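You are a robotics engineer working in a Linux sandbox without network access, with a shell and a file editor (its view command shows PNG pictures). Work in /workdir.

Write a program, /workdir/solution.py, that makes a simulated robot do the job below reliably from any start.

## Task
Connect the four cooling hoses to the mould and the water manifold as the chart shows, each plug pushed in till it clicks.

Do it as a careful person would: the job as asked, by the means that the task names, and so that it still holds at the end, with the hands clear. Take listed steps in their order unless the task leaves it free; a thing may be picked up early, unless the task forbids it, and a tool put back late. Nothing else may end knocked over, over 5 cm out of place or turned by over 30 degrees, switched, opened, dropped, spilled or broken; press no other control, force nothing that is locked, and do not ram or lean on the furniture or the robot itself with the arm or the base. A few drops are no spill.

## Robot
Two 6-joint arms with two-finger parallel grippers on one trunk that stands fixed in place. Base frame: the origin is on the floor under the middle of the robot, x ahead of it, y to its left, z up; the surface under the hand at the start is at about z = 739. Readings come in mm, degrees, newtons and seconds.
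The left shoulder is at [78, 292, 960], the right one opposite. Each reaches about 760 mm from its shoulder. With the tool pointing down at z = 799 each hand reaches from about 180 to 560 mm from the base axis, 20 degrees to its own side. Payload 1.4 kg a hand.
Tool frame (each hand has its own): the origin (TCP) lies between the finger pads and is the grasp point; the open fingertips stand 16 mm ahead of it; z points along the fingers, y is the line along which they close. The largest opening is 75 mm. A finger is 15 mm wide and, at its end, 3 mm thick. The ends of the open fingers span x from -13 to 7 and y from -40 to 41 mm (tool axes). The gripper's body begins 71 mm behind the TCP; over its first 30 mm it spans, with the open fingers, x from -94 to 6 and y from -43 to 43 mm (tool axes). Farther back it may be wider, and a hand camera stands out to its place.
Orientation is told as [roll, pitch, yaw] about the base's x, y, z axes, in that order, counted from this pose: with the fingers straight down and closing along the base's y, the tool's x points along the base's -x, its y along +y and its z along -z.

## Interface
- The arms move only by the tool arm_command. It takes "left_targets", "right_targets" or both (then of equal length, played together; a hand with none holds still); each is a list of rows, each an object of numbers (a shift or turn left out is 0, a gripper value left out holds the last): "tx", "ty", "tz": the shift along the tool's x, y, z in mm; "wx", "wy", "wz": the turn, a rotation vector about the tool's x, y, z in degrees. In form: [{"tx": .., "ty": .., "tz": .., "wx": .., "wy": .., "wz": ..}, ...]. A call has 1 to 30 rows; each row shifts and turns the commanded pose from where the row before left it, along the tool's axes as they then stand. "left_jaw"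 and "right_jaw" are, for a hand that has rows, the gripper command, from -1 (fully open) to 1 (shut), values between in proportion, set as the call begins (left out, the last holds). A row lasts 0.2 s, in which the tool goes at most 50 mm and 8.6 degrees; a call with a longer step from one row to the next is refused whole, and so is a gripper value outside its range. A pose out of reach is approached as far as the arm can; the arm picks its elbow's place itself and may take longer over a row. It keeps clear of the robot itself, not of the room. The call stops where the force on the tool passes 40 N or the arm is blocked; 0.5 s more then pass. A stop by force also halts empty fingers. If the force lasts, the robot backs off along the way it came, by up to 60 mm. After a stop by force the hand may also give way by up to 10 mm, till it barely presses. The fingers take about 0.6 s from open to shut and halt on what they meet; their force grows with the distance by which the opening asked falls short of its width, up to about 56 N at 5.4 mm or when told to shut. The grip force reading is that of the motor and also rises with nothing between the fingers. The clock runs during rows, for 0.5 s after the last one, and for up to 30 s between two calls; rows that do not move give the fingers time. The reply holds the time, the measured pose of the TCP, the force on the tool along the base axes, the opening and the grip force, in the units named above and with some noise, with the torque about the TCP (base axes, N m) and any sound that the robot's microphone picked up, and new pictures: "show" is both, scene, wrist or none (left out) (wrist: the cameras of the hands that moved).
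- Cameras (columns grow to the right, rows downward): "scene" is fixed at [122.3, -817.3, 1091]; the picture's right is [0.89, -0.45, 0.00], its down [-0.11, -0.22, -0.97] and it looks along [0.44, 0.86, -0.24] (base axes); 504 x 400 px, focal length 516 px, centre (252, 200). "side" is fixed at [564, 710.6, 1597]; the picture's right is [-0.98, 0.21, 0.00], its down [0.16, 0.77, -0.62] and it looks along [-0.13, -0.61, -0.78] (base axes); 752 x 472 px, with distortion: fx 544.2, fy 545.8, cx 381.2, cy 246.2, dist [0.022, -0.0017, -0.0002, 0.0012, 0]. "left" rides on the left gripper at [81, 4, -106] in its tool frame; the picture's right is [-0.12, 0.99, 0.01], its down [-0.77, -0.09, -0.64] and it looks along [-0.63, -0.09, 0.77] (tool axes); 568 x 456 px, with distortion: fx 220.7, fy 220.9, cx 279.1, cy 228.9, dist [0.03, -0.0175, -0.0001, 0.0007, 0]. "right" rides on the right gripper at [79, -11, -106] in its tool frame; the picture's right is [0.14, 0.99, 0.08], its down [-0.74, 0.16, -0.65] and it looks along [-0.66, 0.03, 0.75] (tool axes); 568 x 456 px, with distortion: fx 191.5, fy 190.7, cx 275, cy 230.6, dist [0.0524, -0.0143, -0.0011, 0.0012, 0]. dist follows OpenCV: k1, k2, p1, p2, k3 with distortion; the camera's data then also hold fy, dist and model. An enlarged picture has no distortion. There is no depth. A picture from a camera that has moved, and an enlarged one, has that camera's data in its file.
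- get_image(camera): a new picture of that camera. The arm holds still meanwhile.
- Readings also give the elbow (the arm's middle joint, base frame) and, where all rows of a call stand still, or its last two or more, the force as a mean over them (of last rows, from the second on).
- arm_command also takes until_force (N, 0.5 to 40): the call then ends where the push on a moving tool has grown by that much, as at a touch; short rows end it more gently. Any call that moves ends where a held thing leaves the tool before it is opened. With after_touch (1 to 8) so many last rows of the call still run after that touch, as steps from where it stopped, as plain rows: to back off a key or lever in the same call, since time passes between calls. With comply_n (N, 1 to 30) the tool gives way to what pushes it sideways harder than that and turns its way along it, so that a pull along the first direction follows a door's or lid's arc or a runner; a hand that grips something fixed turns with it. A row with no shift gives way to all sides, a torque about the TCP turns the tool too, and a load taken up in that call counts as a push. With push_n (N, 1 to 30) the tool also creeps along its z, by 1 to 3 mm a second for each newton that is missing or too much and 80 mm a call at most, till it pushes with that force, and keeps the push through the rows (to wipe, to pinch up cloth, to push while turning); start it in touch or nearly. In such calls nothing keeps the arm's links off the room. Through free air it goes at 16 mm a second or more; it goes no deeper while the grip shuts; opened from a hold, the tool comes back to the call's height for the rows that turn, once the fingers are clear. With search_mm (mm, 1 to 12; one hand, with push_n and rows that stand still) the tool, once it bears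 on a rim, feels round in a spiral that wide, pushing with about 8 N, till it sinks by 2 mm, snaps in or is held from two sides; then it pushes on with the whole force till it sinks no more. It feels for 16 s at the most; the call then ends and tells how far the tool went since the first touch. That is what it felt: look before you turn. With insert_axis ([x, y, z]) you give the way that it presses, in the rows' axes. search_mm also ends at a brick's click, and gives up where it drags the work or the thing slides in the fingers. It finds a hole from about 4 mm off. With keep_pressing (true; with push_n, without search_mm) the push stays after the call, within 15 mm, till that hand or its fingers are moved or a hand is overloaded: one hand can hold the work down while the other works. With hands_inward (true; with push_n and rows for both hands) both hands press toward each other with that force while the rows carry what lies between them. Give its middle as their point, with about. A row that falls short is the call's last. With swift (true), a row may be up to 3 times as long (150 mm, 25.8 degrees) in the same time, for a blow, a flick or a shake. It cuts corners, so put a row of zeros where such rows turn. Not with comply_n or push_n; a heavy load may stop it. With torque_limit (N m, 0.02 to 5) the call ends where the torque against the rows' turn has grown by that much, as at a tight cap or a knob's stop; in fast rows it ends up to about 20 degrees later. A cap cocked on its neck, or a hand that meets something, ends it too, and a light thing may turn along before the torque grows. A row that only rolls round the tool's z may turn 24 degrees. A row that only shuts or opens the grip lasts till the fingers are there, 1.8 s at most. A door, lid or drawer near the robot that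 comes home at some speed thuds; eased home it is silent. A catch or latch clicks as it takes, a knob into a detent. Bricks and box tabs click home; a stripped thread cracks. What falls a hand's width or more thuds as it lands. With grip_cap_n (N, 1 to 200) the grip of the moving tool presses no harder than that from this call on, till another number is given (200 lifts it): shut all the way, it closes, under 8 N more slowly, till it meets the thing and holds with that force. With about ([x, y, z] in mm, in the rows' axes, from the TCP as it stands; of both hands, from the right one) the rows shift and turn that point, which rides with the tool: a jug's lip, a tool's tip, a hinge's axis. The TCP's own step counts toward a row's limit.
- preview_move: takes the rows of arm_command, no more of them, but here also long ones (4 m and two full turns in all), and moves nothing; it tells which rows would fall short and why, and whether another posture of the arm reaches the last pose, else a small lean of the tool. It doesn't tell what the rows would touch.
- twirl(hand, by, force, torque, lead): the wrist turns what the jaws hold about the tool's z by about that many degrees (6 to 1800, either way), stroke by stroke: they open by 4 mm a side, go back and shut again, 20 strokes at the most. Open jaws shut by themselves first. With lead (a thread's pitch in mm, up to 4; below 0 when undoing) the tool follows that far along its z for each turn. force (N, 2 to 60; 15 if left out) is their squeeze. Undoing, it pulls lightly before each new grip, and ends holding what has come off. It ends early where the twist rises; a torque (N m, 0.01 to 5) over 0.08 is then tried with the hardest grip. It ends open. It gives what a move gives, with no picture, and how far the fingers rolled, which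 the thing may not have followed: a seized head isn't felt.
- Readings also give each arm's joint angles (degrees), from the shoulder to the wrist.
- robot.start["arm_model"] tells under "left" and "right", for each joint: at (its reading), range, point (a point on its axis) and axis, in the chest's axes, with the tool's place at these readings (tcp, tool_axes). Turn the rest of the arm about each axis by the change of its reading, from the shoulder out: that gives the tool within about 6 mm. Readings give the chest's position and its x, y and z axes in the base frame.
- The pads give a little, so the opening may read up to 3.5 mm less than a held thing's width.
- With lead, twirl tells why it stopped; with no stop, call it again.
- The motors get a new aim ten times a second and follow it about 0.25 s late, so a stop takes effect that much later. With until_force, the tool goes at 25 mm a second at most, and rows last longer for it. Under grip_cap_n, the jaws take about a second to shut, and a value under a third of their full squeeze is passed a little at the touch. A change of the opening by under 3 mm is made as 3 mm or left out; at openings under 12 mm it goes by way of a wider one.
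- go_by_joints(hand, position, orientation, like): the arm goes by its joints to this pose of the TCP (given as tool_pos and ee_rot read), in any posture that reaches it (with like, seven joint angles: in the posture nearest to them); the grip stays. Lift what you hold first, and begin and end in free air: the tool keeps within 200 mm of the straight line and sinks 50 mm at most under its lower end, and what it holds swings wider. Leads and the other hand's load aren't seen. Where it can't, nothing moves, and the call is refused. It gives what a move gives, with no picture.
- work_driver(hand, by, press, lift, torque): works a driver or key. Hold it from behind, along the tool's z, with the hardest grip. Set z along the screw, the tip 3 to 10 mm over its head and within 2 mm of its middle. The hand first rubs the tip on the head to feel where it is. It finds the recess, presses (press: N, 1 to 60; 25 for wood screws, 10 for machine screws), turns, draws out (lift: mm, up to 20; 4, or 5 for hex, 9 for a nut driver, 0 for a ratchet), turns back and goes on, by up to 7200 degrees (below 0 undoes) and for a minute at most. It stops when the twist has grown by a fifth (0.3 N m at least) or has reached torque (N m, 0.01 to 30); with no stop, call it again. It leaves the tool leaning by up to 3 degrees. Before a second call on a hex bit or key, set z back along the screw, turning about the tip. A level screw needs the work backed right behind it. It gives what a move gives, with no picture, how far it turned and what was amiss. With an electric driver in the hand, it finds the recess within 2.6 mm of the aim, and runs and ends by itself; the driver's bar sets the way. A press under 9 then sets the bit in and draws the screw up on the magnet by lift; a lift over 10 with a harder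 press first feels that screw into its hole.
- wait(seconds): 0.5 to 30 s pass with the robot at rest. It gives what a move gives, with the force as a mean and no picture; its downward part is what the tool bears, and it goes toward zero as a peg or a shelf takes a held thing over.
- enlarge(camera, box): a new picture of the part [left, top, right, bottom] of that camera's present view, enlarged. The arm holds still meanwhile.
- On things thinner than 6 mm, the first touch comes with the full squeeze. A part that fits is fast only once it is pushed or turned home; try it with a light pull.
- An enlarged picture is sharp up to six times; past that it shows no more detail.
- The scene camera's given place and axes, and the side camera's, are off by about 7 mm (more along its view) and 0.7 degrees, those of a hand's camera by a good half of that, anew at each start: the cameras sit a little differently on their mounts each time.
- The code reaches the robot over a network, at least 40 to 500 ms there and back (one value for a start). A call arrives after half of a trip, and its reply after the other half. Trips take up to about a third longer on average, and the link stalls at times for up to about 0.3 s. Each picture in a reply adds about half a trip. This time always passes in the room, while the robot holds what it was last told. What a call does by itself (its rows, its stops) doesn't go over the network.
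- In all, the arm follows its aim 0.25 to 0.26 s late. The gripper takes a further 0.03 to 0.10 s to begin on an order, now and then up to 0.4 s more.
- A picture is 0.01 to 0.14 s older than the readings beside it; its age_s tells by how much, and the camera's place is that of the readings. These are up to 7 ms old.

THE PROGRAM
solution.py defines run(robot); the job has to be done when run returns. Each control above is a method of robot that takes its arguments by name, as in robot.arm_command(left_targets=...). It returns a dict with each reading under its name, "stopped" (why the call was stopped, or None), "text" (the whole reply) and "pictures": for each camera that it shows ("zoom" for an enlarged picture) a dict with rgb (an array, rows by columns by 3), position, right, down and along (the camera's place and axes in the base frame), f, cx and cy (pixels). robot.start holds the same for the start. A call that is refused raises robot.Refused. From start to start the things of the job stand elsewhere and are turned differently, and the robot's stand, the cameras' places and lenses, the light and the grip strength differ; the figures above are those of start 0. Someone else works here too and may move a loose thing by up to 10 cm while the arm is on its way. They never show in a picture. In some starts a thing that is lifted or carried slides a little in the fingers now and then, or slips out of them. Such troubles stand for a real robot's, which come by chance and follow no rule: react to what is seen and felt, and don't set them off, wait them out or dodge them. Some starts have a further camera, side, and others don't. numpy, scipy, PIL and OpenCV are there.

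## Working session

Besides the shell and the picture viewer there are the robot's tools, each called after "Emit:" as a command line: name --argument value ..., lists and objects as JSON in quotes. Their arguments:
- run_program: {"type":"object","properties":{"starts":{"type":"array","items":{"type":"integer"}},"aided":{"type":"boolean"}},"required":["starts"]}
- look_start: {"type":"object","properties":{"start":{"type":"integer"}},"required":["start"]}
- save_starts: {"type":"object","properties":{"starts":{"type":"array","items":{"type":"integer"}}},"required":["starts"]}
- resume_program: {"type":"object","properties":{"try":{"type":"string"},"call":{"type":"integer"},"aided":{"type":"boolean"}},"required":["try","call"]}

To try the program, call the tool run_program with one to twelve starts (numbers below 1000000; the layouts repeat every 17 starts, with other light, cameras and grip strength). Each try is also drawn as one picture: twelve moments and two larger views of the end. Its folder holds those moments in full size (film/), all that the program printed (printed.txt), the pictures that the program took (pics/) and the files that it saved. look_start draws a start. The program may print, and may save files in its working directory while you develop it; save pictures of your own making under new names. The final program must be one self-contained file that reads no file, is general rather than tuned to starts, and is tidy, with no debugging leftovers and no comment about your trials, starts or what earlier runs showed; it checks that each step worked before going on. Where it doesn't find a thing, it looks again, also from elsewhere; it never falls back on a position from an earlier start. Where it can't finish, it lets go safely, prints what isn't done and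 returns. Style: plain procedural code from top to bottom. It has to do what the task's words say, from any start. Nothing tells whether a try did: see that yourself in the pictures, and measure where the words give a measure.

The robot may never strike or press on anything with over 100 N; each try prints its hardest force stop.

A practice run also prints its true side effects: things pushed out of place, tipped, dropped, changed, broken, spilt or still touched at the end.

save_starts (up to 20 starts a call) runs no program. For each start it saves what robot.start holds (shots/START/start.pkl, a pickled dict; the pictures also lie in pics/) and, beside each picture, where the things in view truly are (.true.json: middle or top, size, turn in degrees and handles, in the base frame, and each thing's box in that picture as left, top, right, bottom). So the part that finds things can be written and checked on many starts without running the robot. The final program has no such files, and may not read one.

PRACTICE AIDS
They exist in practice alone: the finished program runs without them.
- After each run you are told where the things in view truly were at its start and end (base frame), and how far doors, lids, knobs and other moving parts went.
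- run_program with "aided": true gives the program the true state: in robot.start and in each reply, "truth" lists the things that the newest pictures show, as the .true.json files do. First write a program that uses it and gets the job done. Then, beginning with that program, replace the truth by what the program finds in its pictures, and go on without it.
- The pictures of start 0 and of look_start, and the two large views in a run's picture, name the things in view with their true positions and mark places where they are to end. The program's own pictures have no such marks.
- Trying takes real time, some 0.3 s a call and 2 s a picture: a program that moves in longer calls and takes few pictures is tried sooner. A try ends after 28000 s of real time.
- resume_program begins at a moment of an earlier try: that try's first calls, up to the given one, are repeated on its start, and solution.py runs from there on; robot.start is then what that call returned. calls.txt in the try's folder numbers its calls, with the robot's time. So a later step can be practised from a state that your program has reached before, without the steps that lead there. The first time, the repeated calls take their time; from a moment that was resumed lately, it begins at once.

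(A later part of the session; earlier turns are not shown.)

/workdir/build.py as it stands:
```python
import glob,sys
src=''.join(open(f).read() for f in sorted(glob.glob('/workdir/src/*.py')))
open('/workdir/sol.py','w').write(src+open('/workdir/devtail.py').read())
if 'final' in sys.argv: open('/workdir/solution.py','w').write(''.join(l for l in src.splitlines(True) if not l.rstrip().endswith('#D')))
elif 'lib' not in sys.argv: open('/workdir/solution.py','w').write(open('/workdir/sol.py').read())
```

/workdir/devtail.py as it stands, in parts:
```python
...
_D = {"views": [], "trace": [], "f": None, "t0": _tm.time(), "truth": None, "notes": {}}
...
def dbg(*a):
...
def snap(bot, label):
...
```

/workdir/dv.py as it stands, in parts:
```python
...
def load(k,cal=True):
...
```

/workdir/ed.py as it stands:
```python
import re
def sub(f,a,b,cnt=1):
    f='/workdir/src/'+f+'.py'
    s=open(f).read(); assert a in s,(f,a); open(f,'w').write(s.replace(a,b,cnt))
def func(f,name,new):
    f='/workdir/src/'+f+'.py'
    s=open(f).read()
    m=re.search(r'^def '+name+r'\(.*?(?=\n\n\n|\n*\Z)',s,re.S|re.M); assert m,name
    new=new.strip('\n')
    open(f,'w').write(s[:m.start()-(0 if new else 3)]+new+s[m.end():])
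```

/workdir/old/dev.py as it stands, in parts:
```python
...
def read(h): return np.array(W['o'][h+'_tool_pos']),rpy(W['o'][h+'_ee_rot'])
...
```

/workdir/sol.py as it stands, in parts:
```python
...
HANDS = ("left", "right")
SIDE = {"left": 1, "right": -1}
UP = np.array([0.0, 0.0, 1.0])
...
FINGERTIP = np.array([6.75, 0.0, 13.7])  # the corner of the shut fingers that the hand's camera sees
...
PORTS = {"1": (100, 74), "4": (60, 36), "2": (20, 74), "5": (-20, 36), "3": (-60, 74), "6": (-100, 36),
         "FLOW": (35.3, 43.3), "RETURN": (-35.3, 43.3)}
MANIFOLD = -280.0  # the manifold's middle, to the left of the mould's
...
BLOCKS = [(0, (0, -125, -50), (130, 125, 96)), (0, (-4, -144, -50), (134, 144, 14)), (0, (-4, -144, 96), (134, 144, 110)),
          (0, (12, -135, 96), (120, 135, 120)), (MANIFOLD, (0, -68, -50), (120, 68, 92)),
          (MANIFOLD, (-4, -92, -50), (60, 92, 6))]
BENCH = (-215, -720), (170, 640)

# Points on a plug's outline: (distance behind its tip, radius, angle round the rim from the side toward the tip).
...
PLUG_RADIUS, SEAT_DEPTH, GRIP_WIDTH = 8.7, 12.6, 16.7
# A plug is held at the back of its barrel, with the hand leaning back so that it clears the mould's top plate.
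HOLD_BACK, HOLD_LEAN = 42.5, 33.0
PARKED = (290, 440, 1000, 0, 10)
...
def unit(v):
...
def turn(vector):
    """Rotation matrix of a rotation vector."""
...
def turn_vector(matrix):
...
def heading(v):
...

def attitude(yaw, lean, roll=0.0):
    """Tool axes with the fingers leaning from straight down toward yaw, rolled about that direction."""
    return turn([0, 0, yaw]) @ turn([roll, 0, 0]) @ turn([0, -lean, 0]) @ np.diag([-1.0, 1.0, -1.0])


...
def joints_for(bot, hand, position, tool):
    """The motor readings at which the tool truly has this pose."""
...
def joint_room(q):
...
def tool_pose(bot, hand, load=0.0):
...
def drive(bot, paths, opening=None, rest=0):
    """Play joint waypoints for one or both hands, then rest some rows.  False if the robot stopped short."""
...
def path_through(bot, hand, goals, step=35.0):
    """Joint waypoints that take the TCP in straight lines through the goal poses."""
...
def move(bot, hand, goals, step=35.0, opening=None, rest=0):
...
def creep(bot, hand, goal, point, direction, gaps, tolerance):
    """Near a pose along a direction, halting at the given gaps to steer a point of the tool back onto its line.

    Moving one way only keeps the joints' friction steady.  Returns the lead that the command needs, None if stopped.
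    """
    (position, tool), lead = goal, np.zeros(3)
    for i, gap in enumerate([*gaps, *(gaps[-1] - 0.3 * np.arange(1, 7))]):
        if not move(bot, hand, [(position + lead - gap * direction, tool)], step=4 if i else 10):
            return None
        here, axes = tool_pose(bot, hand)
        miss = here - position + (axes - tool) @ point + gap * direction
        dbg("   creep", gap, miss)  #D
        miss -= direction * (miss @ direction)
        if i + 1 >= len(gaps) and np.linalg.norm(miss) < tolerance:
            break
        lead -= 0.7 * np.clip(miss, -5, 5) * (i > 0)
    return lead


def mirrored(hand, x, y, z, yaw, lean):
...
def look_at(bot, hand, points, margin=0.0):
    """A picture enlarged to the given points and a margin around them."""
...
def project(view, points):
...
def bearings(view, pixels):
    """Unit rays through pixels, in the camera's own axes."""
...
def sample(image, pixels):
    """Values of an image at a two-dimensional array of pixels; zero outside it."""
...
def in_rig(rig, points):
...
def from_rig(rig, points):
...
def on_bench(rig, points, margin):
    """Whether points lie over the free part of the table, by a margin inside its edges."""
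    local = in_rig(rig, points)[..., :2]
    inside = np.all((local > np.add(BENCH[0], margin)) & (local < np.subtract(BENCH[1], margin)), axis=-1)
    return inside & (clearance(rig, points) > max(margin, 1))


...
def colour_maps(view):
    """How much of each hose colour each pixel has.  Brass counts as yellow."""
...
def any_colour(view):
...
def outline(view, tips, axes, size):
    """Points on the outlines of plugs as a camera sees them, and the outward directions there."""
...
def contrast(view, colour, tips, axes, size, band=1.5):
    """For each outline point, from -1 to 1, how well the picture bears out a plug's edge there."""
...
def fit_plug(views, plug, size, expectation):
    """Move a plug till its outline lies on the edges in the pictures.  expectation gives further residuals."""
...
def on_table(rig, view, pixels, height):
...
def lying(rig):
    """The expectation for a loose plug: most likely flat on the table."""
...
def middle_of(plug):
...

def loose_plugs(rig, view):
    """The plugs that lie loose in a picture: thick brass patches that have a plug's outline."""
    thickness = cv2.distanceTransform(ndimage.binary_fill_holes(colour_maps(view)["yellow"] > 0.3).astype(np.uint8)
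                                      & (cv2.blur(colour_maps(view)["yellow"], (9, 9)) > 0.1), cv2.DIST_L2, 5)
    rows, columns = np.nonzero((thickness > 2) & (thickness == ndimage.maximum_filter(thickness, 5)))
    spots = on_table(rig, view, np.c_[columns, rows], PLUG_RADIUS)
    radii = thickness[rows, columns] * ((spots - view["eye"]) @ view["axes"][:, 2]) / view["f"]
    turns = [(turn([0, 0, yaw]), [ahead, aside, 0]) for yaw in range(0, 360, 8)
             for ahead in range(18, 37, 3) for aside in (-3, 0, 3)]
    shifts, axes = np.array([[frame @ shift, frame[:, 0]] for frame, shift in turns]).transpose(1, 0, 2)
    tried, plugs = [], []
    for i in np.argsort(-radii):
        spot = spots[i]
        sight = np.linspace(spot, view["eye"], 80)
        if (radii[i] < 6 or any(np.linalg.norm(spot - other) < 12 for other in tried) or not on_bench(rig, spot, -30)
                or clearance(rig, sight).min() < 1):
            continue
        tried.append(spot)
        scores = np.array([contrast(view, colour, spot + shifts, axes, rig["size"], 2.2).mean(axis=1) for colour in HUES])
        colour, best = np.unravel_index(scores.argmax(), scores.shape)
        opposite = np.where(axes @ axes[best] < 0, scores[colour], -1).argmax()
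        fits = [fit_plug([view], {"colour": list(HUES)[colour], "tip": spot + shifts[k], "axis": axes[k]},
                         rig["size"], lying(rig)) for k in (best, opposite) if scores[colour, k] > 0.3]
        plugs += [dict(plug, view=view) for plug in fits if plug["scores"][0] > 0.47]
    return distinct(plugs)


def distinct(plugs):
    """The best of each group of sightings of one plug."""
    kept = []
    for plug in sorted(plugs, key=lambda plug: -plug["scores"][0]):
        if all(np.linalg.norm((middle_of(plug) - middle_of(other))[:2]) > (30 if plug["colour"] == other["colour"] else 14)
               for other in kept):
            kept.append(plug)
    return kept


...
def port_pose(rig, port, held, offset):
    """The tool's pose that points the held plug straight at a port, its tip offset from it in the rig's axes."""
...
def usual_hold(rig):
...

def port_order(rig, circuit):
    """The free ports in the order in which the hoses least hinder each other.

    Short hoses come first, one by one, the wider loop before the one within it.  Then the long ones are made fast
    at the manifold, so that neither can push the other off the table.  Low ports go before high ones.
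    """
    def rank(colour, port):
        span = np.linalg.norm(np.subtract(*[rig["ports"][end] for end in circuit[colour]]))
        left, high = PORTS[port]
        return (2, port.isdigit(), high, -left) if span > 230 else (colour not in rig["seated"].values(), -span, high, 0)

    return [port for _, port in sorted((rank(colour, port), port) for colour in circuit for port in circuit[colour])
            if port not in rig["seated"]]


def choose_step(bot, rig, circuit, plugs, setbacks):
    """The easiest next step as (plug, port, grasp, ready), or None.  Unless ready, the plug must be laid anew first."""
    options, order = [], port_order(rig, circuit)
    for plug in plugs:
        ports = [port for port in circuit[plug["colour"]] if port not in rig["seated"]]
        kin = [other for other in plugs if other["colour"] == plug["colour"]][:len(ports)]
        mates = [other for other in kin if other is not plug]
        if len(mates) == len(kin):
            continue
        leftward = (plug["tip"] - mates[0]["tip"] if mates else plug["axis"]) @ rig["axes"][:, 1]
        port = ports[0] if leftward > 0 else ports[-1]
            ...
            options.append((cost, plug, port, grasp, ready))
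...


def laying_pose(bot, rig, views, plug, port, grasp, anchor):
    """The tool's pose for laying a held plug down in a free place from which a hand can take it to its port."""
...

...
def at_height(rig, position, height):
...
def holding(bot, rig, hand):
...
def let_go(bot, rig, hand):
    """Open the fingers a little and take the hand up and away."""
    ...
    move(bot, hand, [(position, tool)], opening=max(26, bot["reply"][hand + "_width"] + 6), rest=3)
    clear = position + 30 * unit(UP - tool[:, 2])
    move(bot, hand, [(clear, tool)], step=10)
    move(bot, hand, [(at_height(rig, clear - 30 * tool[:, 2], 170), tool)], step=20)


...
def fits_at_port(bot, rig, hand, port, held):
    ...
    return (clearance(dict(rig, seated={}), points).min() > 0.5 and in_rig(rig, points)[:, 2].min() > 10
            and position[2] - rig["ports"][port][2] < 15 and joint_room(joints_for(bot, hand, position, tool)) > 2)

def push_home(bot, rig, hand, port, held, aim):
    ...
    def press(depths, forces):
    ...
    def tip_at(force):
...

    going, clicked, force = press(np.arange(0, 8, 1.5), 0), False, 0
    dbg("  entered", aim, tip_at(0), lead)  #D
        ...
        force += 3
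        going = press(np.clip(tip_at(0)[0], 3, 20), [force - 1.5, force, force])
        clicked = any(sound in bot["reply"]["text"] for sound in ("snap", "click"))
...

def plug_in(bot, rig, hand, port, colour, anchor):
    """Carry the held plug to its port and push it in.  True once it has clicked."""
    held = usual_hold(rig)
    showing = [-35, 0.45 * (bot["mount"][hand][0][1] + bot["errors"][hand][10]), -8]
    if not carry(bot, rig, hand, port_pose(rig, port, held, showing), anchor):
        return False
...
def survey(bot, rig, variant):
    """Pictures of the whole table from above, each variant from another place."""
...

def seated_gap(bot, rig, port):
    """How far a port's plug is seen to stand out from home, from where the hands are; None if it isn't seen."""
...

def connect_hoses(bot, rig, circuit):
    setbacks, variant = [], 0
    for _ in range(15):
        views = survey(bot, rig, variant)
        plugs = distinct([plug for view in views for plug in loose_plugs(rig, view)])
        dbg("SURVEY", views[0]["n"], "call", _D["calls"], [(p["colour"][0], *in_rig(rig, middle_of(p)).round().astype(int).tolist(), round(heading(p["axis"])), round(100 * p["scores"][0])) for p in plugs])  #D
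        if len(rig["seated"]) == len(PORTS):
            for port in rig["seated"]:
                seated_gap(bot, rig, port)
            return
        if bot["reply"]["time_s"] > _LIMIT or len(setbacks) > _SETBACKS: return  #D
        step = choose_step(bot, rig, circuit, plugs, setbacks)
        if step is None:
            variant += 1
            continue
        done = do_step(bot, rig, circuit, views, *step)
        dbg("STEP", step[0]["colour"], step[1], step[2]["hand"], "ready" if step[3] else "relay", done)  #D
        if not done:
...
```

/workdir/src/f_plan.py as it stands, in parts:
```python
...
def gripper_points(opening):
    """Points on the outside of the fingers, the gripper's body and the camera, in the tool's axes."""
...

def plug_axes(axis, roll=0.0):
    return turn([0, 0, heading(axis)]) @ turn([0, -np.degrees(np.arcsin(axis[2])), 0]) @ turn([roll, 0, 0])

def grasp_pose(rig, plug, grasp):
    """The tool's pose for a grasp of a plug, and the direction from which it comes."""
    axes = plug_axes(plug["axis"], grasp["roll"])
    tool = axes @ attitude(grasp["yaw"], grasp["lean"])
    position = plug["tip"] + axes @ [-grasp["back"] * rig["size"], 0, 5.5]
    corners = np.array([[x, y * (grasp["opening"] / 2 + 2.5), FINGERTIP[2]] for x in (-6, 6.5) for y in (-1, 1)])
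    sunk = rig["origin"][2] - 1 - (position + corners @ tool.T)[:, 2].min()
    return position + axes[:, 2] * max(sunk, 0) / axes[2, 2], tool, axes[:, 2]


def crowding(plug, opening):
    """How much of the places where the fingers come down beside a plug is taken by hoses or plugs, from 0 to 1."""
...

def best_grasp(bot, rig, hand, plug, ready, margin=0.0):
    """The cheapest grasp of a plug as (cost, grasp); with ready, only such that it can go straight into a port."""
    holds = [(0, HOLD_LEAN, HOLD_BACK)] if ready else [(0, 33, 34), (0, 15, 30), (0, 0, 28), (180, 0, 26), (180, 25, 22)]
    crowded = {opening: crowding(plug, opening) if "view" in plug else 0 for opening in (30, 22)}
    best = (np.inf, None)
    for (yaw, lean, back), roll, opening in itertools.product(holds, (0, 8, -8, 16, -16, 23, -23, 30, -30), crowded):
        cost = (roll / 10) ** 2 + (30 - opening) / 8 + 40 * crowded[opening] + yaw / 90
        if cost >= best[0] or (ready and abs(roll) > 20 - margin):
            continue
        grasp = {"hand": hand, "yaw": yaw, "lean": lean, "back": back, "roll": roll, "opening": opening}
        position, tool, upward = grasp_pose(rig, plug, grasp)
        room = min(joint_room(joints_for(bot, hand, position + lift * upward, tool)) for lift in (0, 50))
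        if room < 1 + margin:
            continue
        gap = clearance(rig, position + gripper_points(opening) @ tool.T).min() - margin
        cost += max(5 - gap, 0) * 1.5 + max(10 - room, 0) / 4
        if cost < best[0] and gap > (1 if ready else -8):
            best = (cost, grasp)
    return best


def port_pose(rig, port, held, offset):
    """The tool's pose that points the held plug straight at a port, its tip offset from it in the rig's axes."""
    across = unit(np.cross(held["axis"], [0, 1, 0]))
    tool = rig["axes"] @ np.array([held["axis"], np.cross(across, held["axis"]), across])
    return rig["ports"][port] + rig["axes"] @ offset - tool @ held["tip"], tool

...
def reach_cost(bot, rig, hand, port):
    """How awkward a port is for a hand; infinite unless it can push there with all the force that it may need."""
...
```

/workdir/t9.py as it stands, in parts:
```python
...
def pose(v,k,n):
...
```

```bash
cd /workdir && python3 - <<'E'
from ed import *
sub('a_head','42.5, 33.0','44.0, 35.0')
sub('a_head','''BENCH = (-215, -720), (170, 640)
''','''BENCH = (-215, -720, -110), (170, 640, -8)  # its top is taken lower than it is, since the fingers may touch it
EDGE = BENCH[0][0]
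''')
sub('b_kin','''        miss -= direction * (miss @ direction)
        if i + 1 >= len(gaps) and np.linalg.norm(miss) < tolerance:
            break
        lead -= 0.7 * np.clip(miss, -5, 5) * (i > 0)
''','''        if i + 1 >= len(gaps) and np.linalg.norm(np.cross(miss, direction)) < tolerance:
            break
        ahead = max(miss @ direction, -0.5)
        lead -= 0.7 * np.clip(miss - ahead * direction, -8, 8) * (i > 0)
''')
func('d_rig','clearance','''
def box_gap(points, low, high):
    """Distance of each point from a box; below zero inside."""
    outside = np.maximum(low - points, points - high)
    return np.linalg.norm(np.maximum(outside, 0), axis=-1) + np.minimum(outside.max(axis=-1), 0)


def clearance(rig, points):
    """Distance of each point from the mould, the manifold and the plugs in them."""
    local = in_rig(rig, points)
    gaps = [box_gap(local - [0, left, 0], *rig["size"] * np.array(corners)) for left, *corners in BLOCKS]
    for port in rig["seated"]:
        offset = local - in_rig(rig, rig["ports"][port])
        gaps.append(np.linalg.norm(offset - np.clip(offset, [-38, 0, 0], 0), axis=-1) - PLUG_RADIUS)
    return np.min(gaps, axis=0)
''')
sub('d_rig','''    local = in_rig(rig, points)[..., :2]
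    inside = np.all((local > np.add(BENCH[0], margin)) & (local < np.subtract(BENCH[1], margin)), axis=-1)
''','''    inside = box_gap(in_rig(rig, points)[..., :2], BENCH[0][:2], BENCH[1][:2]) < -margin
''')
sub('e_plug','''def loose_plugs(rig, view):
    """The plugs that lie loose in a picture: thick brass patches that have a plug's outline."""
    thickness = cv2.distanceTransform(ndimage.binary_fill_holes(colour_maps(view)["yellow"] > 0.3).astype(np.uint8)
                                      & (cv2.blur(colour_maps(view)["yellow"], (9, 9)) > 0.1), cv2.DIST_L2, 5)
    rows, columns = np.nonzero((thickness > 2) & (thickness == ndimage.maximum_filter(thickness, 5)))
    spots = on_table(rig, view, np.c_[columns, rows], PLUG_RADIUS)
    radii = thickness[rows, columns] * ((spots - view["eye"]) @ view["axes"][:, 2]) / view["f"]
''','''def near_to(guess):
    """The expectation for a plug that hangs in the air: about where it was seen before."""
    return lambda plug: np.r_[(middle_of(plug) - middle_of(guess)) / 6, (plug["axis"] - guess["axis"]) / 0.06]


def hangs(rig, point):
    return in_rig(rig, point)[0] < EDGE + 5 and in_rig(rig, point)[2] < 25


def brass_patches(view):
    """How many pixels each pixel lies inside a patch of brass, and the pixels at which that is greatest."""
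    brass = colour_maps(view)["yellow"]
    patches = ndimage.binary_fill_holes(brass > 0.3) & (cv2.blur(brass, (9, 9)) > 0.1)
    thickness = cv2.distanceTransform(patches.astype(np.uint8), cv2.DIST_L2, 5)
    return thickness, np.argwhere((thickness > 2) & (thickness == ndimage.maximum_filter(thickness, 5)))[:, ::-1]


def loose_plugs(rig, view):
    """The plugs that lie loose in a picture: thick brass patches that have a plug's outline."""
    thickness, pixels = brass_patches(view)
    spots = on_table(rig, view, pixels, PLUG_RADIUS)
    radii = thickness[pixels[:, 1], pixels[:, 0]] * ((spots - view["eye"]) @ view["axes"][:, 2]) / view["f"]
''')
sub('e_plug','on_bench(rig, spot, -30)','on_bench(rig, spot, 0)')
sub('e_plug','''def distinct(plugs):''','''def hanging_plugs(rig, views, port):
    """The free plug of the short hose in a port, from two pictures of the air beyond the table's edge."""
    colour, size = rig["seated"][port], rig["size"]
    (first, pixels), (second, _) = map(brass_patches, views)
    axes = np.array([plug_axes(yaw, pitch)[:, 0] for pitch in range(-85, 35, 10) for yaw in range(0, 360, 10)] * 4)
    shifts = axes * np.repeat([20, 25, 30, 35], len(axes) // 4)[:, None]
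    tried, plugs = [], []
    for ray in bearings(views[0], pixels) @ views[0]["axes"].T:
        spots = views[0]["eye"] + np.arange(120, 700, 2)[:, None] * ray
        radii = np.array([sample(thickness, project(view, spots[None]))[0] * ((spots - view["eye"]) @ view["axes"][:, 2])
                          / view["f"] for view, thickness in zip(views, (first, second))])
        possible = (np.linalg.norm(spots - rig["ports"][port], axis=1) < 350) & (in_rig(rig, spots)[:, 0] < EDGE + 5)
        radii = np.where(possible & (radii.min(axis=0) > 4) & (radii.max(axis=0) < 13), radii.mean(axis=0), 0)
        spot = spots[radii.argmax()]
        if radii.max() < 5.5 or any(np.linalg.norm(spot - other) < 10 for other in tried):
            continue
        tried.append(spot)
        best = sum(contrast(view, colour, spot + shifts, axes, size, 3).mean(axis=1) for view in views).argmax()
        guess = {"colour": colour, "tip": spot + shifts[best], "axis": axes[best]}
        plugs.append(fit_plug(views, guess, size, near_to(guess)))
    return distinct([plug for plug in plugs if np.mean(plug["scores"]) > 0.4])[:1]


def distinct(plugs):''')
func('f_plan','plug_axes','')
sub('b_kin','''def attitude(''','''def plug_axes(yaw, pitch, roll=0.0):
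    """Axes whose x points toward yaw, raised by pitch."""
    return turn([0, 0, yaw]) @ turn([0, -pitch, 0]) @ turn([roll, 0, 0])


def axes_along(axis, roll=0.0):
    return plug_axes(heading(axis), np.degrees(np.arcsin(axis[2])), roll)


def attitude(''')
s=open('src/f_plan.py').read().replace('plug_axes(','axes_along(');open('src/f_plan.py','w').write(s)
s=open('src/g_act.py').read().replace('plug_axes(','axes_along(');open('src/g_act.py','w').write(s)
func('f_plan','grasp_pose','''
def grasp_pose(rig, plug, grasp):
    """The tool's pose for a grasp of a plug, and the direction from which it comes."""
    axes = axes_along(plug["axis"], grasp["roll"])
    tool = axes @ attitude(grasp["yaw"], grasp["lean"])
    position = plug["tip"] + axes @ [-grasp["back"] * rig["size"], 0, 7]
    corners = np.array([[x, y * (grasp["opening"] / 2 + 2.5), FINGERTIP[2]] for x in (-6, 6.5) for y in (-1, 1)])
    sunk = 0 if hangs(rig, middle_of(plug)) else max(-in_rig(rig, position + corners @ tool.T)[:, 2].min(), 0)
    return position + axes[:, 2] * sunk, tool, axes[:, 2]
''')
func('f_plan','best_grasp','''
def best_grasp(bot, rig, hand, plug, ready, margin=0.0):
    """The cheapest grasp of a plug as (cost, grasp); with ready, only such that it can go straight into a port."""
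    holds = [(0, HOLD_LEAN, HOLD_BACK)] if ready else [(0, 33, 34), (0, 15, 30), (0, 0, 28), (180, 0, 26), (180, 25, 22)]
    if hangs(rig, middle_of(plug)):
        rolls, openings = {roll: (roll / 30) ** 2 for roll in range(-120, 121, 10)}, {40: 0}
    else:
        rolls = {roll: (roll / 10) ** 2 for roll in (0, 8, -8, 16, -16) + (() if ready else (23, -23, 30, -30))}
        openings = {width: (30 - width) / 8 + (40 * crowding(plug, width) if "view" in plug else 0) for width in (30, 22)}
    best = (np.inf, None)
    for (yaw, lean, back), roll, opening in itertools.product(holds, rolls, openings):
        cost = rolls[roll] + openings[opening] + yaw / 90
        if cost >= best[0]:
            continue
        grasp = {"hand": hand, "yaw": yaw, "lean": lean, "back": back, "roll": roll, "opening": opening}
        position, tool, upward = grasp_pose(rig, plug, grasp)
        room = min(joint_room(joints_for(bot, hand, position + lift * upward, tool)) for lift in (0, 50))
        if room < 1 + margin:
            continue
        points = position + gripper_points(opening) @ tool.T
        gap = min(clearance(rig, points).min() - margin, box_gap(in_rig(rig, points), *BENCH).min())
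        cost += max(5 - gap, 0) * 1.5 + max(10 - room, 0) / 4
        if cost < best[0] and gap > (1 if ready else -8):
            best = (cost, grasp)
    return best
''')
E
python3 build.py lib; cat > t11.py <<'E'
from dv import *
for k in range(17):
    bot,V,L=load(k);rig=pickle.load(open(f'data/r{k}.pkl','rb'));rig['seated']={};s=''
    for a,b in ('62','26','53','35'):
        s+=f' | {a}>{b}'
        for h in HANDS:
            if reach_cost(bot,rig,h,b)==np.inf: continue
            r=[]
            for X,z,p,dy in ((-265,-55,-50,0),(-295,-45,-35,0),(-240,-75,-70,0),(-265,-55,-50,40*SIDE[h])):
                ax=plug_axes(rig['yaw']+180,p)[:,0];m=from_rig(rig,[X,in_rig(rig,rig['ports'][a])[1]+dy,z])
                g=best_grasp(bot,rig,h,{'tip':m+27*ax,'axis':ax},True,2.5)[1];r.append('-' if g is None else str(abs(g['roll'])//10)[:1] if abs(g['roll'])<100 else 'X')
            s+=' '+h[0]+''.join(r)
    print(k,rig['origin'][:2].round(),s)
E
python3 t11.py
```

```text
0 [486. 115.]  | 6>2 l1111 | 2>6 l2212 r0000 | 5>3 l1212 r0000 | 3>5 l1211 r0000
1 [491. 118.]  | 6>2 l1111 | 2>6 l2212 r0000 | 5>3 l1212 r0000 | 3>5 l1211 r0000
2 [481. 169.]  | 6>2 l0000 | 2>6 l1101 r0000 | 5>3 l0101 r0101 | 3>5 l0000 r1101
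3 [480. 132.]  | 6>2 l1101 | 2>6 l2212 r0000 | 5>3 l1212 r0000 | 3>5 l1111 r0000
4 [486.  12.]  | 6>2 l0000 r1101 | 2>6 l1101 r0000 | 5>3 l1101 r0000 | 3>5 l0101 r0101
5 [508.  46.]  | 6>2 l0101 r1101 | 2>6 l1212 r0000 | 5>3 l1111 r0000 | 3>5 l1101 r0101
6 [505. -87.]  | 6>2 l1111 r1101 | 2>6 r0000 | 5>3 r0101 | 3>5 l1211 r1101
7 [507.  70.]  | 6>2 l0000 r1212 | 2>6 l1111 r1101 | 5>3 l1101 r1111 | 3>5 l0101 r1111
8 [535. 242.]  | 6>2 l2212 | 2>6 l3324 | 5>3 l2323 | 3>5 l2212
9 [497.  21.]  | 6>2 l0000 r1212 | 2>6 l0101 r0101 | 5>3 l0000 r1101 | 3>5 l0000 r1111
10 [533. 187.]  | 6>2 l1212 | 2>6 l3323 r0000 | 5>3 l2323 | 3>5 l2212
11 [521. 162.]  | 6>2 l1212 | 2>6 l3323 r0000 | 5>3 l2323 r0000 | 3>5 l2212
12 [503.  45.]  | 6>2 l0101 r1101 | 2>6 l1212 r0000 | 5>3 l1111 r0000 | 3>5 l1101 r0101
13 [466.  97.]  | 6>2 l0000 r0000 | 2>6 l0101 r0000 | 5>3 l0000 r0000 | 3>5 l0000 r0000
14 [477. 154.]  | 6>2 l0000 | 2>6 l0101 r0000 | 5>3 l0000 r0000 | 3>5 l0000 r0000
15 [488. 148.]  | 6>2 l0000 | 2>6 l1212 r0000 | 5>3 l1101 r0000 | 3>5 l0101 r0000
16 [473.  62.]  | 6>2 l0000 r0000 | 2>6 l1101 r0000 | 5>3 l1101 r0000 | 3>5 l0001 r0000
```

```bash
cd /workdir && python3 - <<'E'
from ed import *
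sub('e_plug','plugs.append(fit_plug(views, guess, size, near_to(guess)))','plugs.append(dict(fit_plug(views, guess, size, near_to(guess)), side_views=dict(zip(HANDS, views))))')
func('f_plan','port_order','''
def is_short(rig, ends):
    """Whether the hose between two ports is one of the short ones, which loop back into the mould."""
    return np.linalg.norm(rig["ports"][ends[0]] - rig["ports"][ends[1]]) < 230


def port_left(rig, port):
    return in_rig(rig, rig["ports"][port])[1]


def port_turns(rig, circuit):
    """Each free port's turn in the order in which the hoses least hinder each other.

    Short hoses come first, one by one, the wider loop before the one within it.  Then the long ones are made fast
    at the manifold, so that neither can push the other off the table.  Inner ports go before outer ones.
    """
    ranks = {}
    for colour, ends in circuit.items():
        for port in set(ends) - set(rig["seated"]):
            if is_short(rig, ends):
                ranks[port] = (colour not in rig["seated"].values(), port_left(rig, ends[1]) - port_left(rig, ends[0]))
            else:
                ranks[port] = (2 + (port == ends[0]), abs(port_left(rig, port) - MANIFOLD / 2))
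    return {port: sorted(set(ranks.values())).index(rank) for port, rank in ranks.items()}


def closing_cost(bot, rig, first, second):
    """How awkward it will be to take the plug that hangs from a short hose's first port to its second."""
    plug = {"tip": from_rig(rig, [-280, port_left(rig, first), -75]), "axis": plug_axes(rig["yaw"] + 180, -50)[:, 0]}
    leftward = port_left(rig, second) - port_left(rig, first)
    return min(best_grasp(bot, rig, hand, plug, True, 3)[0] + reach_cost(bot, rig, hand, second)
               + 6 * (SIDE[hand] * leftward > 0) for hand in HANDS) + 2 * (PORTS[first][1] > PORTS[second][1])
''')
func('f_plan','choose_step','''
def hose_steps(bot, rig, ends, plugs, turns):
    """The steps that would get one hose on, each with a cost.  Unless ready, a step only lays a plug anew."""
    free, short = [port for port in ends if port in turns], is_short(rig, ends)
    for plug, port in itertools.product(plugs[:len(free)], free):
        other, (ahead, left, _) = ends[port == ends[0]], in_rig(rig, middle_of(plug))
        step = {"plug": plug, "port": port, "short": short, "anchor": None, "least_left": -np.inf}
        cost = 25 * turns[port] + 20 * (1 - plug["scores"][0])
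        laying_cost = cost + 15
        if other in rig["seated"]:
            step["anchor"] = rig["ports"][other] - 50 * rig["axes"][:, 0]
        elif short:
            cost += min(closing_cost(bot, rig, port, other), 20) - 5
            laying_cost = cost + 15
        else:
            mates = [mate for mate in plugs[:2] if mate is not plug]
            if (left > in_rig(rig, middle_of(mates[0]))[1] if mates else plug["axis"][1] > 0) != (port == ends[0]):
                continue
            if port == ends[0]:
                step["least_left"] = port_left(rig, other) + 500
                if ahead < -140 or left < step["least_left"] - 60:
                    laying_cost = 25 * turns[other] - 12
        if step["anchor"] is None and ahead < EDGE + 25:
            laying_cost = -15
        yield cost, dict(step, ready=True)
        yield laying_cost, dict(step, ready=False)


def choose_step(bot, rig, circuit, plugs, setbacks):
    """The easiest next step with its grasp, or None.  What has gone wrong before counts as harder."""
    options, turns = [], port_turns(rig, circuit)
    for colour, ends in circuit.items():
        steps = hose_steps(bot, rig, ends, [plug for plug in plugs if plug["colour"] == colour], turns)
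        for (cost, step), hand in itertools.product(steps, HANDS):
            grasp_cost, grasp = best_grasp(bot, rig, hand, step["plug"], step["ready"], 2.5 * step["ready"])
            cost += grasp_cost + (reach_cost(bot, rig, hand, step["port"]) if step["ready"] else 0)
            for setback in setbacks:
                if setback["plug"]["colour"] == colour:
                    same = np.linalg.norm(middle_of(setback["plug"]) - middle_of(step["plug"])) < 40
                    cost += 5 * same * (1 + (setback["hand"] == hand) + (setback["ready"] == step["ready"]))
            options.append((cost, dict(step, hand=hand, grasp=grasp)))
    options = sorted((option for option in options if option[0] < np.inf), key=lambda option: option[0])
    dbg("options", [(round(c), o["port"], o["hand"][0], o["ready"], round(in_rig(rig, o["plug"]["tip"])[1])) for c, o in options[:6]])  #D
    return options[0][1] if options else None
''')
func('f_plan','laying_pose','''
def laying_places(rig, step):
    """Where a plug might be laid, as (cost, middle, axes): well inside the table, with its hose along the edge."""
    plug, anchor = step["plug"], step["anchor"]
    lengthwise = rig["yaw"] + (90 if plug["axis"] @ rig["axes"][:, 1] > 0 else -90)
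    for ahead, shift, swing in itertools.product((-60, -80, -100, -120), range(-300, 301, 20), range(-30, 31, 10)):
        left, axes = in_rig(rig, middle_of(plug))[1] + shift, turn([0, 0, lengthwise + swing])
        middle = from_rig(rig, [ahead, left, PLUG_RADIUS + 1])
        pushed_back = max((middle_of(plug) - middle) @ axes[:, 0], 0)
        if anchor is None:
            safe = -175 < in_rig(rig, middle - 250 * axes[:, 0])[0] < -30
        else:
            safe = np.linalg.norm(middle - anchor) < (200 if step["short"] else 480)
        if safe and on_bench(rig, middle, 30):
            yield (np.linalg.norm(middle - middle_of(plug)) + 2 * pushed_back + abs(swing)
                   + 3 * max(step["least_left"] - left, 0), middle, axes)


def laying_pose(bot, rig, views, step):
    """The tool's pose for laying a held plug down in a free place from which a hand can take it to its port."""
    places, hand = list(laying_places(rig, step)), step["hand"]
    patch = np.mgrid[-36:24:11j, -25:25:11j, -5:-5:1j].reshape(3, -1).T
    patches = np.array([middle + patch @ axes.T for _, middle, axes in places])
    taken = np.max([sample(any_colour(view) - colour_maps(view)[step["plug"]["colour"]] * 0.7, project(view, patches))
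                    for view in views], axis=0)
    taken = np.mean(taken * (np.linalg.norm(np.cross(patches - step["plug"]["tip"], step["plug"]["axis"]), axis=2) > 13), axis=1)
    takers = [taker for taker in HANDS if reach_cost(bot, rig, taker, step["port"]) < np.inf]
    for margin, i in itertools.product((7, 3, None), np.argsort([place[0] for place in places] + 1000 * taken)):
        laid = {"tip": places[i][1] + 27 * places[i][2][:, 0], "axis": places[i][2][:, 0]}
        position, tool, _ = grasp_pose(rig, laid, dict(step["grasp"], roll=0))
        if (joint_room(joints_for(bot, hand, position, tool)) > 2
                and clearance(rig, position + gripper_points(30) @ tool.T).min() > 8
                and (margin is None or any(best_grasp(bot, rig, taker, laid, True, margin)[0] < 3 for taker in takers))):
            dbg("  lay at", in_rig(rig, places[i][1]), heading(laid["axis"]), margin)  #D
            return position, tool
    return grasp_pose(rig, step["plug"], step["grasp"])[:2]
''')
func('g_act','pick','''
def look_closely(bot, rig, step):
    """Look at the step's plug from above and from behind, and mend the step by that.  False if it is no longer there."""
    plug, hand, size = step["plug"], step["hand"], rig["size"]

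    def adopt(seen):
        grasp = best_grasp(bot, rig, hand, seen, True)[1] if step["ready"] else None
        step.update(plug=seen, ready=grasp is not None, grasp=grasp or best_grasp(bot, rig, hand, seen, False)[1])
        return step["grasp"] is not None

    if "side_views" in plug:
        first = plug["side_views"][hand]
    else:
        facing = attitude(heading(plug["axis"]) + step["grasp"]["yaw"], 12)
        move(bot, hand, [(at_height(rig, middle_of(plug), 150), facing)], opening=45, rest=3)
        first = look_at(bot, hand, middle_of(plug), 65)
        near = [other for other in loose_plugs(rig, first)
                if other["colour"] == plug["colour"] and np.linalg.norm(middle_of(other) - middle_of(plug)) < 50]
        dbg("  above", first["n"], [(in_rig(rig, p["tip"]), p["scores"]) for p in near] or None)  #D
        if not near or not adopt(near[0]):
            return False
    plug = step["plug"]
    position, tool, upward = grasp_pose(rig, plug, step["grasp"])
    hover = position + 62 * upward
    if not move(bot, hand, [(at_height(rig, hover, 140), tool), (hover, tool)], 25, step["grasp"]["opening"], rest=3):
        return False
    behind = look_at(bot, hand, middle_of(plug), 50)
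    nearer = plug["tip"] + np.arange(-12, 70, 1.5)[:, None] * unit(first["eye"] - middle_of(plug))
    guess = dict(plug, tip=nearer[contrast(behind, plug["colour"], nearer, plug["axis"], size, 2.2).mean(axis=1).argmax()])
    plug = fit_plug([first, behind], guess, size, near_to(plug) if "side_views" in plug else lying(rig))
    dbg("  behind", behind["n"], in_rig(rig, plug["tip"]), np.degrees(plug["axis"][2]), *plug["scores"], step["grasp"] if min(plug["scores"]) > 0.25 else None)  #D
    return min(plug["scores"]) > 0.25 and adopt(plug)


def pick(bot, rig, step):
    """Close the fingers on the step's plug.  A loose hose that they only just hold is not taken to its port."""
    hand = step["hand"]
    position, tool, upward = grasp_pose(rig, step["plug"], step["grasp"])
    move(bot, hand, [(position + 57 * upward, tool)], 15, step["grasp"]["opening"])
    lead = creep(bot, hand, (position, tool), FINGERTIP, -upward, (47, 38, 30, 23), 1.3)
    pressing = 0 if hangs(rig, position) else 4
    if lead is None or not move(bot, hand, [(position + lead - pressing * upward, tool)], step=4):
        return False
    dbg("  down", (tool_pose(bot, hand)[0] - position) @ axes_along(step["plug"]["axis"]))  #D
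    look_at(bot, hand, middle_of(step["plug"]), 50)  #D
    drive(bot, {hand: []}, opening=0, rest=6)
    dbg("  shut", (tool_pose(bot, hand)[0] - position) @ axes_along(step["plug"]["axis"]), bot["reply"][hand + "_width"] / rig["size"])  #D
    shallow = (tool_pose(bot, hand)[0] - position) @ upward > 8
    step["ready"] = step["ready"] and holding(bot, rig, hand) and not (shallow and step["anchor"] is None)
    return bot["reply"][hand + "_width"] > 4
''')
func('g_act','carry','''
def route_to(bot, rig, step, goal):
    """The poses by which a held plug goes over the other hoses to above its goal.

    A loose hose is drawn along straight and turned last.  A short one is too stiff to be turned on the table, where
    it would sweep the others off: it is lifted clear, and its far end comes to hang over the table's edge.
    From there that end is brought round in an arc.  A hose with one end seated, at its anchor, is never stretched.
    """
    hand, anchor = step["hand"], step["anchor"]
    position, tool = tool_pose(bot, hand)
    swing = turn_vector(goal[1] @ tool.T)
    swept = in_rig(rig, np.array([position, position - 220 * tool[:, 2], goal[0], goal[0] - 220 * goal[1][:, 2]]))[:, 1]
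    hurdles = [in_rig(rig, rig["ports"][port]) for port in rig["seated"]]
    height = max([55, in_rig(rig, goal[0])[2] + 10]
                 + [up + 50 for _, left, up in hurdles if swept.min() - 40 < left < swept.max() + 40])
    if step["short"] and anchor is None and abs(swing[2]) > 45:
        height = 235
    reach = np.inf if anchor is None else max(np.linalg.norm(position - anchor), np.linalg.norm(goal[0] - anchor), 170)

    def aloft(point):
        local = in_rig(rig, point)
        point = from_rig(rig, [np.clip(local[0], -150, -78), local[1], height])
        if anchor is not None:
            level = at_height(rig, anchor, height)
            spare = np.sqrt(reach ** 2 - (level[2] - anchor[2]) ** 2)
            point = level + (point - level) * min(spare / np.linalg.norm(point - level), 1)
        return point

    start, end = (aloft(position), tool), (aloft(goal[0]), goal[1])
    if step["short"] and anchor is not None and (hangs(rig, position) or hangs(rig, goal[0])):
        arc = [(at_height(rig, anchor - rig["axes"] @ [out, SIDE[hand] * aside, 0], up),
                attitude(rig["yaw"] - SIDE[hand] * yaw, lean))
               for out, aside, up, yaw, lean in ((210, 40, 60, 150, 15), (170, 100, 110, 110, 30), (110, 130, 120, 60, 35))]
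        return arc + [end] if hangs(rig, position) else [start] + arc[::-1]
    way = end[0] - start[0]
    if anchor is None and way @ step["plug"]["axis"] > 70:
        bends = [(end[0] - 50 * unit(way), turn(share * swing) @ tool) for share in np.linspace(0, 1, 9)]
        return [start] + [bend for bend in bends if joint_room(joints_for(bot, hand, *bend)) > 3][:1] + [end]
    return [start, end]


def carry(bot, rig, step, goal):
    """Take a held plug to a pose.  False if it was lost on the way."""
    hand, route = step["hand"], route_to(bot, rig, step, goal)
    position, tool = tool_pose(bot, hand)
    legs = [([(position + 25 * unit(UP - tool[:, 1] * tool[2, 1]), tool)], 10), (route, 18), ([goal], 14)]
    return all(move(bot, hand, poses, pace, rest=1) and bot["reply"][hand + "_width"] > 4 for poses, pace in legs)
''')
sub('g_act','press(np.arange(0, 8, 1.5), 0), False, 0','press(np.arange(-1, 5), 0), False, 0')
sub('g_act','np.clip(tip_at(0)[0], 3, 20)','np.clip(tip_at(0)[0], 4, 20)')
sub('g_act','''def plug_in(bot, rig, hand, port, colour, anchor):
    """Carry the held plug to its port and push it in.  True once it has clicked."""
    held = usual_hold(rig)
''','''def plug_in(bot, rig, step):
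    """Carry the held plug to its port and push it in.  True once it has clicked."""
    hand, port, colour, held = step["hand"], step["port"], step["plug"]["colour"], usual_hold(rig)
''')
sub('g_act','carry(bot, rig, hand, port_pose(rig, port, held, showing), anchor)','carry(bot, rig, step, port_pose(rig, port, held, showing))')
sub('g_act','''            and position[2] - rig["ports"][port][2] < 15 and''','''            and''')
sub('z_run','''def seated_gap(''','''def look_over_edge(bot, rig, port, variant):
    """Pictures from both sides of where the free end of the hose in a port hangs."""
    ahead, aside, yaw = ((-170, 170, 80), (-210, 150, 70), (-150, 210, 85))[variant % 3]
    left = port_left(rig, port)
    poses = {hand: (from_rig(rig, [ahead, left + SIDE[hand] * aside, 170]), attitude(rig["yaw"] - SIDE[hand] * yaw, 30))
             for hand in HANDS}
    drive(bot, {hand: path_through(bot, hand, [poses[hand]]) for hand in HANDS}, opening=0, rest=5)
    region = from_rig(rig, [[EDGE - out, left + shift, -60] for out in (20, 70) for shift in (-60, 60)])
    return [look_at(bot, hand, region, 70) for hand in HANDS]


def find_plugs(bot, rig, circuit, variant):
    """The loose plugs and the pictures that show them.  The free end of a begun short hose is looked for first."""
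    hanging = []
    for ends in circuit.values():
        seated = [port for port in ends if port in rig["seated"]]
        if is_short(rig, ends) and len(seated) == 1:
            views = look_over_edge(bot, rig, seated[0], variant)
            hanging += hanging_plugs(rig, views, seated[0])
            dbg("EDGE", views[0]["n"], [(in_rig(rig, middle_of(p)), p["axis"] * 10, p["scores"]) for p in hanging])  #D
    views = survey(bot, rig, variant)
    return hanging + distinct([plug for view in views for plug in loose_plugs(rig, view)]), views


def seated_gap(''')
func('z_run','do_step','''
def do_step(bot, rig, views, step):
    """Pick a plug up and put it into its port or, failing that, in a better place.  True if it went in."""
    hand, other = step["hand"], HANDS[step["hand"] == "left"]
    move(bot, other, [mirrored(other, *PARKED)])
    picked = look_closely(bot, rig, step) and pick(bot, rig, step)
    if "side_views" in step["plug"]: snap(bot, "pick " + step["port"])  #D
    seated = picked and step["ready"] and plug_in(bot, rig, step)
    move(bot, other, [mirrored(other, *PARKED)])
    if seated:
        rig["seated"][step["port"]] = step["plug"]["colour"]
    elif picked and bot["reply"][hand + "_width"] > 4:
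        back = step["ready"] and "side_views" in step["plug"]
        carry(bot, rig, step, grasp_pose(rig, step["plug"], step["grasp"])[:2] if back else laying_pose(bot, rig, views, step))
    let_go(bot, rig, hand)
    snap(bot, "after " + step["port"])  #D
    dbg("STEP", step["plug"]["colour"], step["port"], hand, "ready" if step["ready"] else "relay", bool(seated or picked and not step["ready"]))  #D
    return seated
''')
func('z_run','connect_hoses','''
def connect_hoses(bot, rig, circuit):
    setbacks, variant = [], 0
    for _ in range(20):
        plugs, views = find_plugs(bot, rig, circuit, variant)
        dbg("SURVEY", views[0]["n"], "call", _D["calls"], [(p["colour"][0], *in_rig(rig, middle_of(p)).round().astype(int).tolist(), round(heading(p["axis"])), round(100 * p["scores"][0])) for p in plugs])  #D
        if len(rig["seated"]) == len(PORTS):
            for port in rig["seated"]:
                seated_gap(bot, rig, port)
            return
        if bot["reply"]["time_s"] > _LIMIT or len(setbacks) > _SETBACKS: return  #D
        step = choose_step(bot, rig, circuit, plugs, setbacks)
        if step is None:
            variant += 1
        elif not do_step(bot, rig, views, dict(step)):
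            setbacks.append(step)
''')
sub('g_act','''    clear = position + 30 * unit(UP - tool[:, 2])
    move(bot, hand, [(clear, tool)], step=10)
    move(bot, hand, [(at_height(rig, clear - 30 * tool[:, 2], 170), tool)], step=20)
''','''    away = tool @ turn([0, HOLD_LEAN, 0]) @ -UP if hangs(rig, position) else unit(UP - tool[:, 2])
    move(bot, hand, [(position + 30 * away, tool)], step=10)
    move(bot, hand, [(at_height(rig, position + 30 * (away - tool[:, 2]), 170), tool)], step=20)
''')
s=open('devtail.py').read().replace('800, 3','1100, 8');open('devtail.py','w').write(s)
E
python3 build.py; cat > c5.py <<'E'
from dv import *
C={'yellow':['2','6'],'green':['5','3'],'red':['4','RETURN'],'blue':['1','FLOW']}
for k in eval(sys.argv[1]):
    bot,V,L=load(k);rig=pickle.load(open(f'data/r{k}.pkl','rb'));t=time.time()
    P=distinct([p for v in V[40:44] for p in loose_plugs(rig,v)]);t1=time.time()
    print(k,len(P),end=' ')
    st=choose_step(bot,rig,C,P,[]);t2=time.time()
    if not st['ready']: print('    from',in_rig(rig,middle_of(st['plug'])),end='');laying_pose(bot,rig,V[40:44],st)
print(t1-t,t2-t1)
E
python3 c5.py 'range(17)' | tr -d "'," | sed 's/True/T/g;s/False/F/g;s/options//'
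```

```text
0 8  [(5 2 l T -40) (9 6 l T -40) (16 2 l F 306) (18 2 l F -40) (19 6 l F 306) (20 2 r F -40)]
1 8  [(19 2 l F -99) (21 2 r F -99) (22 6 l F -99) (23 2 l F 250) (24 6 r F -99) (25 6 l F 250)]
    from [-32.1 -72.2   8.9]  lay at [ -80.  -172.2    9.7] -90.73 7
2 8  [(-15 5 l F -407) (-15 5 r F -407) (-15 3 l F -407) (-15 3 r F -407) (4 2 l T -45) (8 6 l T -45)]
    from [-196.6 -381.     9.1]  lay at [ -80.  -361.     9.7] -75.49 7
3 8  [(11 2 l T 303) (14 6 l T 303) (18 2 l F 303) (20 2 l F -36) (20 2 r F -36) (20 6 l F 303)]
4 8  [(17 6 l F -103) (17 6 l F 242) (18 6 r F -103) (19 2 l F -103) (20 2 l F 242) (20 2 r F -103)]
    from [-60.1 -77.1   8.6]  lay at [-60.  -77.1   9.7] -91.44 7
5 8  [(17 6 l F 270) (19 6 l F -71) (19 6 r F -71) (19 2 l F 270) (21 2 l F -71) (21 2 r F -71)]
    from [-15.8 243.4   8.3]  lay at [-100.   243.4    9.7] 87.44 7
6 8  [(-15 1 l F 355) (-14 1 r F 355) (10 2 l T 6) (14 6 l F 352) (14 6 l F 6) (16 6 r F 6)]
    from [-197.   328.7    9.5]  lay at [-120.   328.7    9.7] 82.4 7
7 8  [(3 6 l T 352) (4 2 l T 352) (15 6 l F 352) (17 2 l F 352) (28 6 l T 12) (29 2 l T 12)]
8 8  [(2 2 l T 34) (2 2 l T 381) (6 6 l T 34) (6 6 l T 381) (16 2 l F 34) (17 2 l F 381)]
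9 8  [(9 6 l T 348) (10 2 l T 348) (15 6 l F 348) (17 2 l F 348) (22 6 r F -2) (22 6 l F -2)]
10 8  [(-15 FLOW l F -274) (-13 FLOW r F -274) (18 2 l F -100) (20 2 r F -100) (20 6 l F -100) (20 2 l F 254)]
    from [-195.  -247.8    8.8]  lay at [-120.  -327.8    9.7] -76.69 7
11 8  [(3 2 l T 296) (6 6 l T 296) (12 2 l T -57) (16 6 l T -57) (17 2 l F 296) (19 6 l F 296)]
12 8  [(2 6 l T 361) (4 2 l T 361) (5 6 l T 23) (6 2 l T 23) (14 6 l F 361) (15 6 l F 23)]
13 8  [(2 6 l T -124) (3 2 l T -124) (4 6 l T 228) (4 2 l T 228) (4 6 r T 228) (7 2 r T 228)]
14 8  [(6 2 l T -68) (10 6 l T -68) (17 2 l F 284) (19 2 l F -68) (20 6 l F 284) (21 2 r F -68)]
15 8  [(-13 1 l F 288) (5 2 l T 8) (9 6 l T 8) (15 2 l F 330) (18 6 l F 330) (18 2 l F 8)]
    from [-205.7  262.7    9.7]  lay at [-120.   262.7    9.7] 93.05 7
16 8  [(3 6 l T -2) (4 2 l T -2) (5 6 l T 339) (6 2 l T 339) (14 6 l F -2) (14 6 l F 339)]
4.8044469356536865 0.4438014030456543
```

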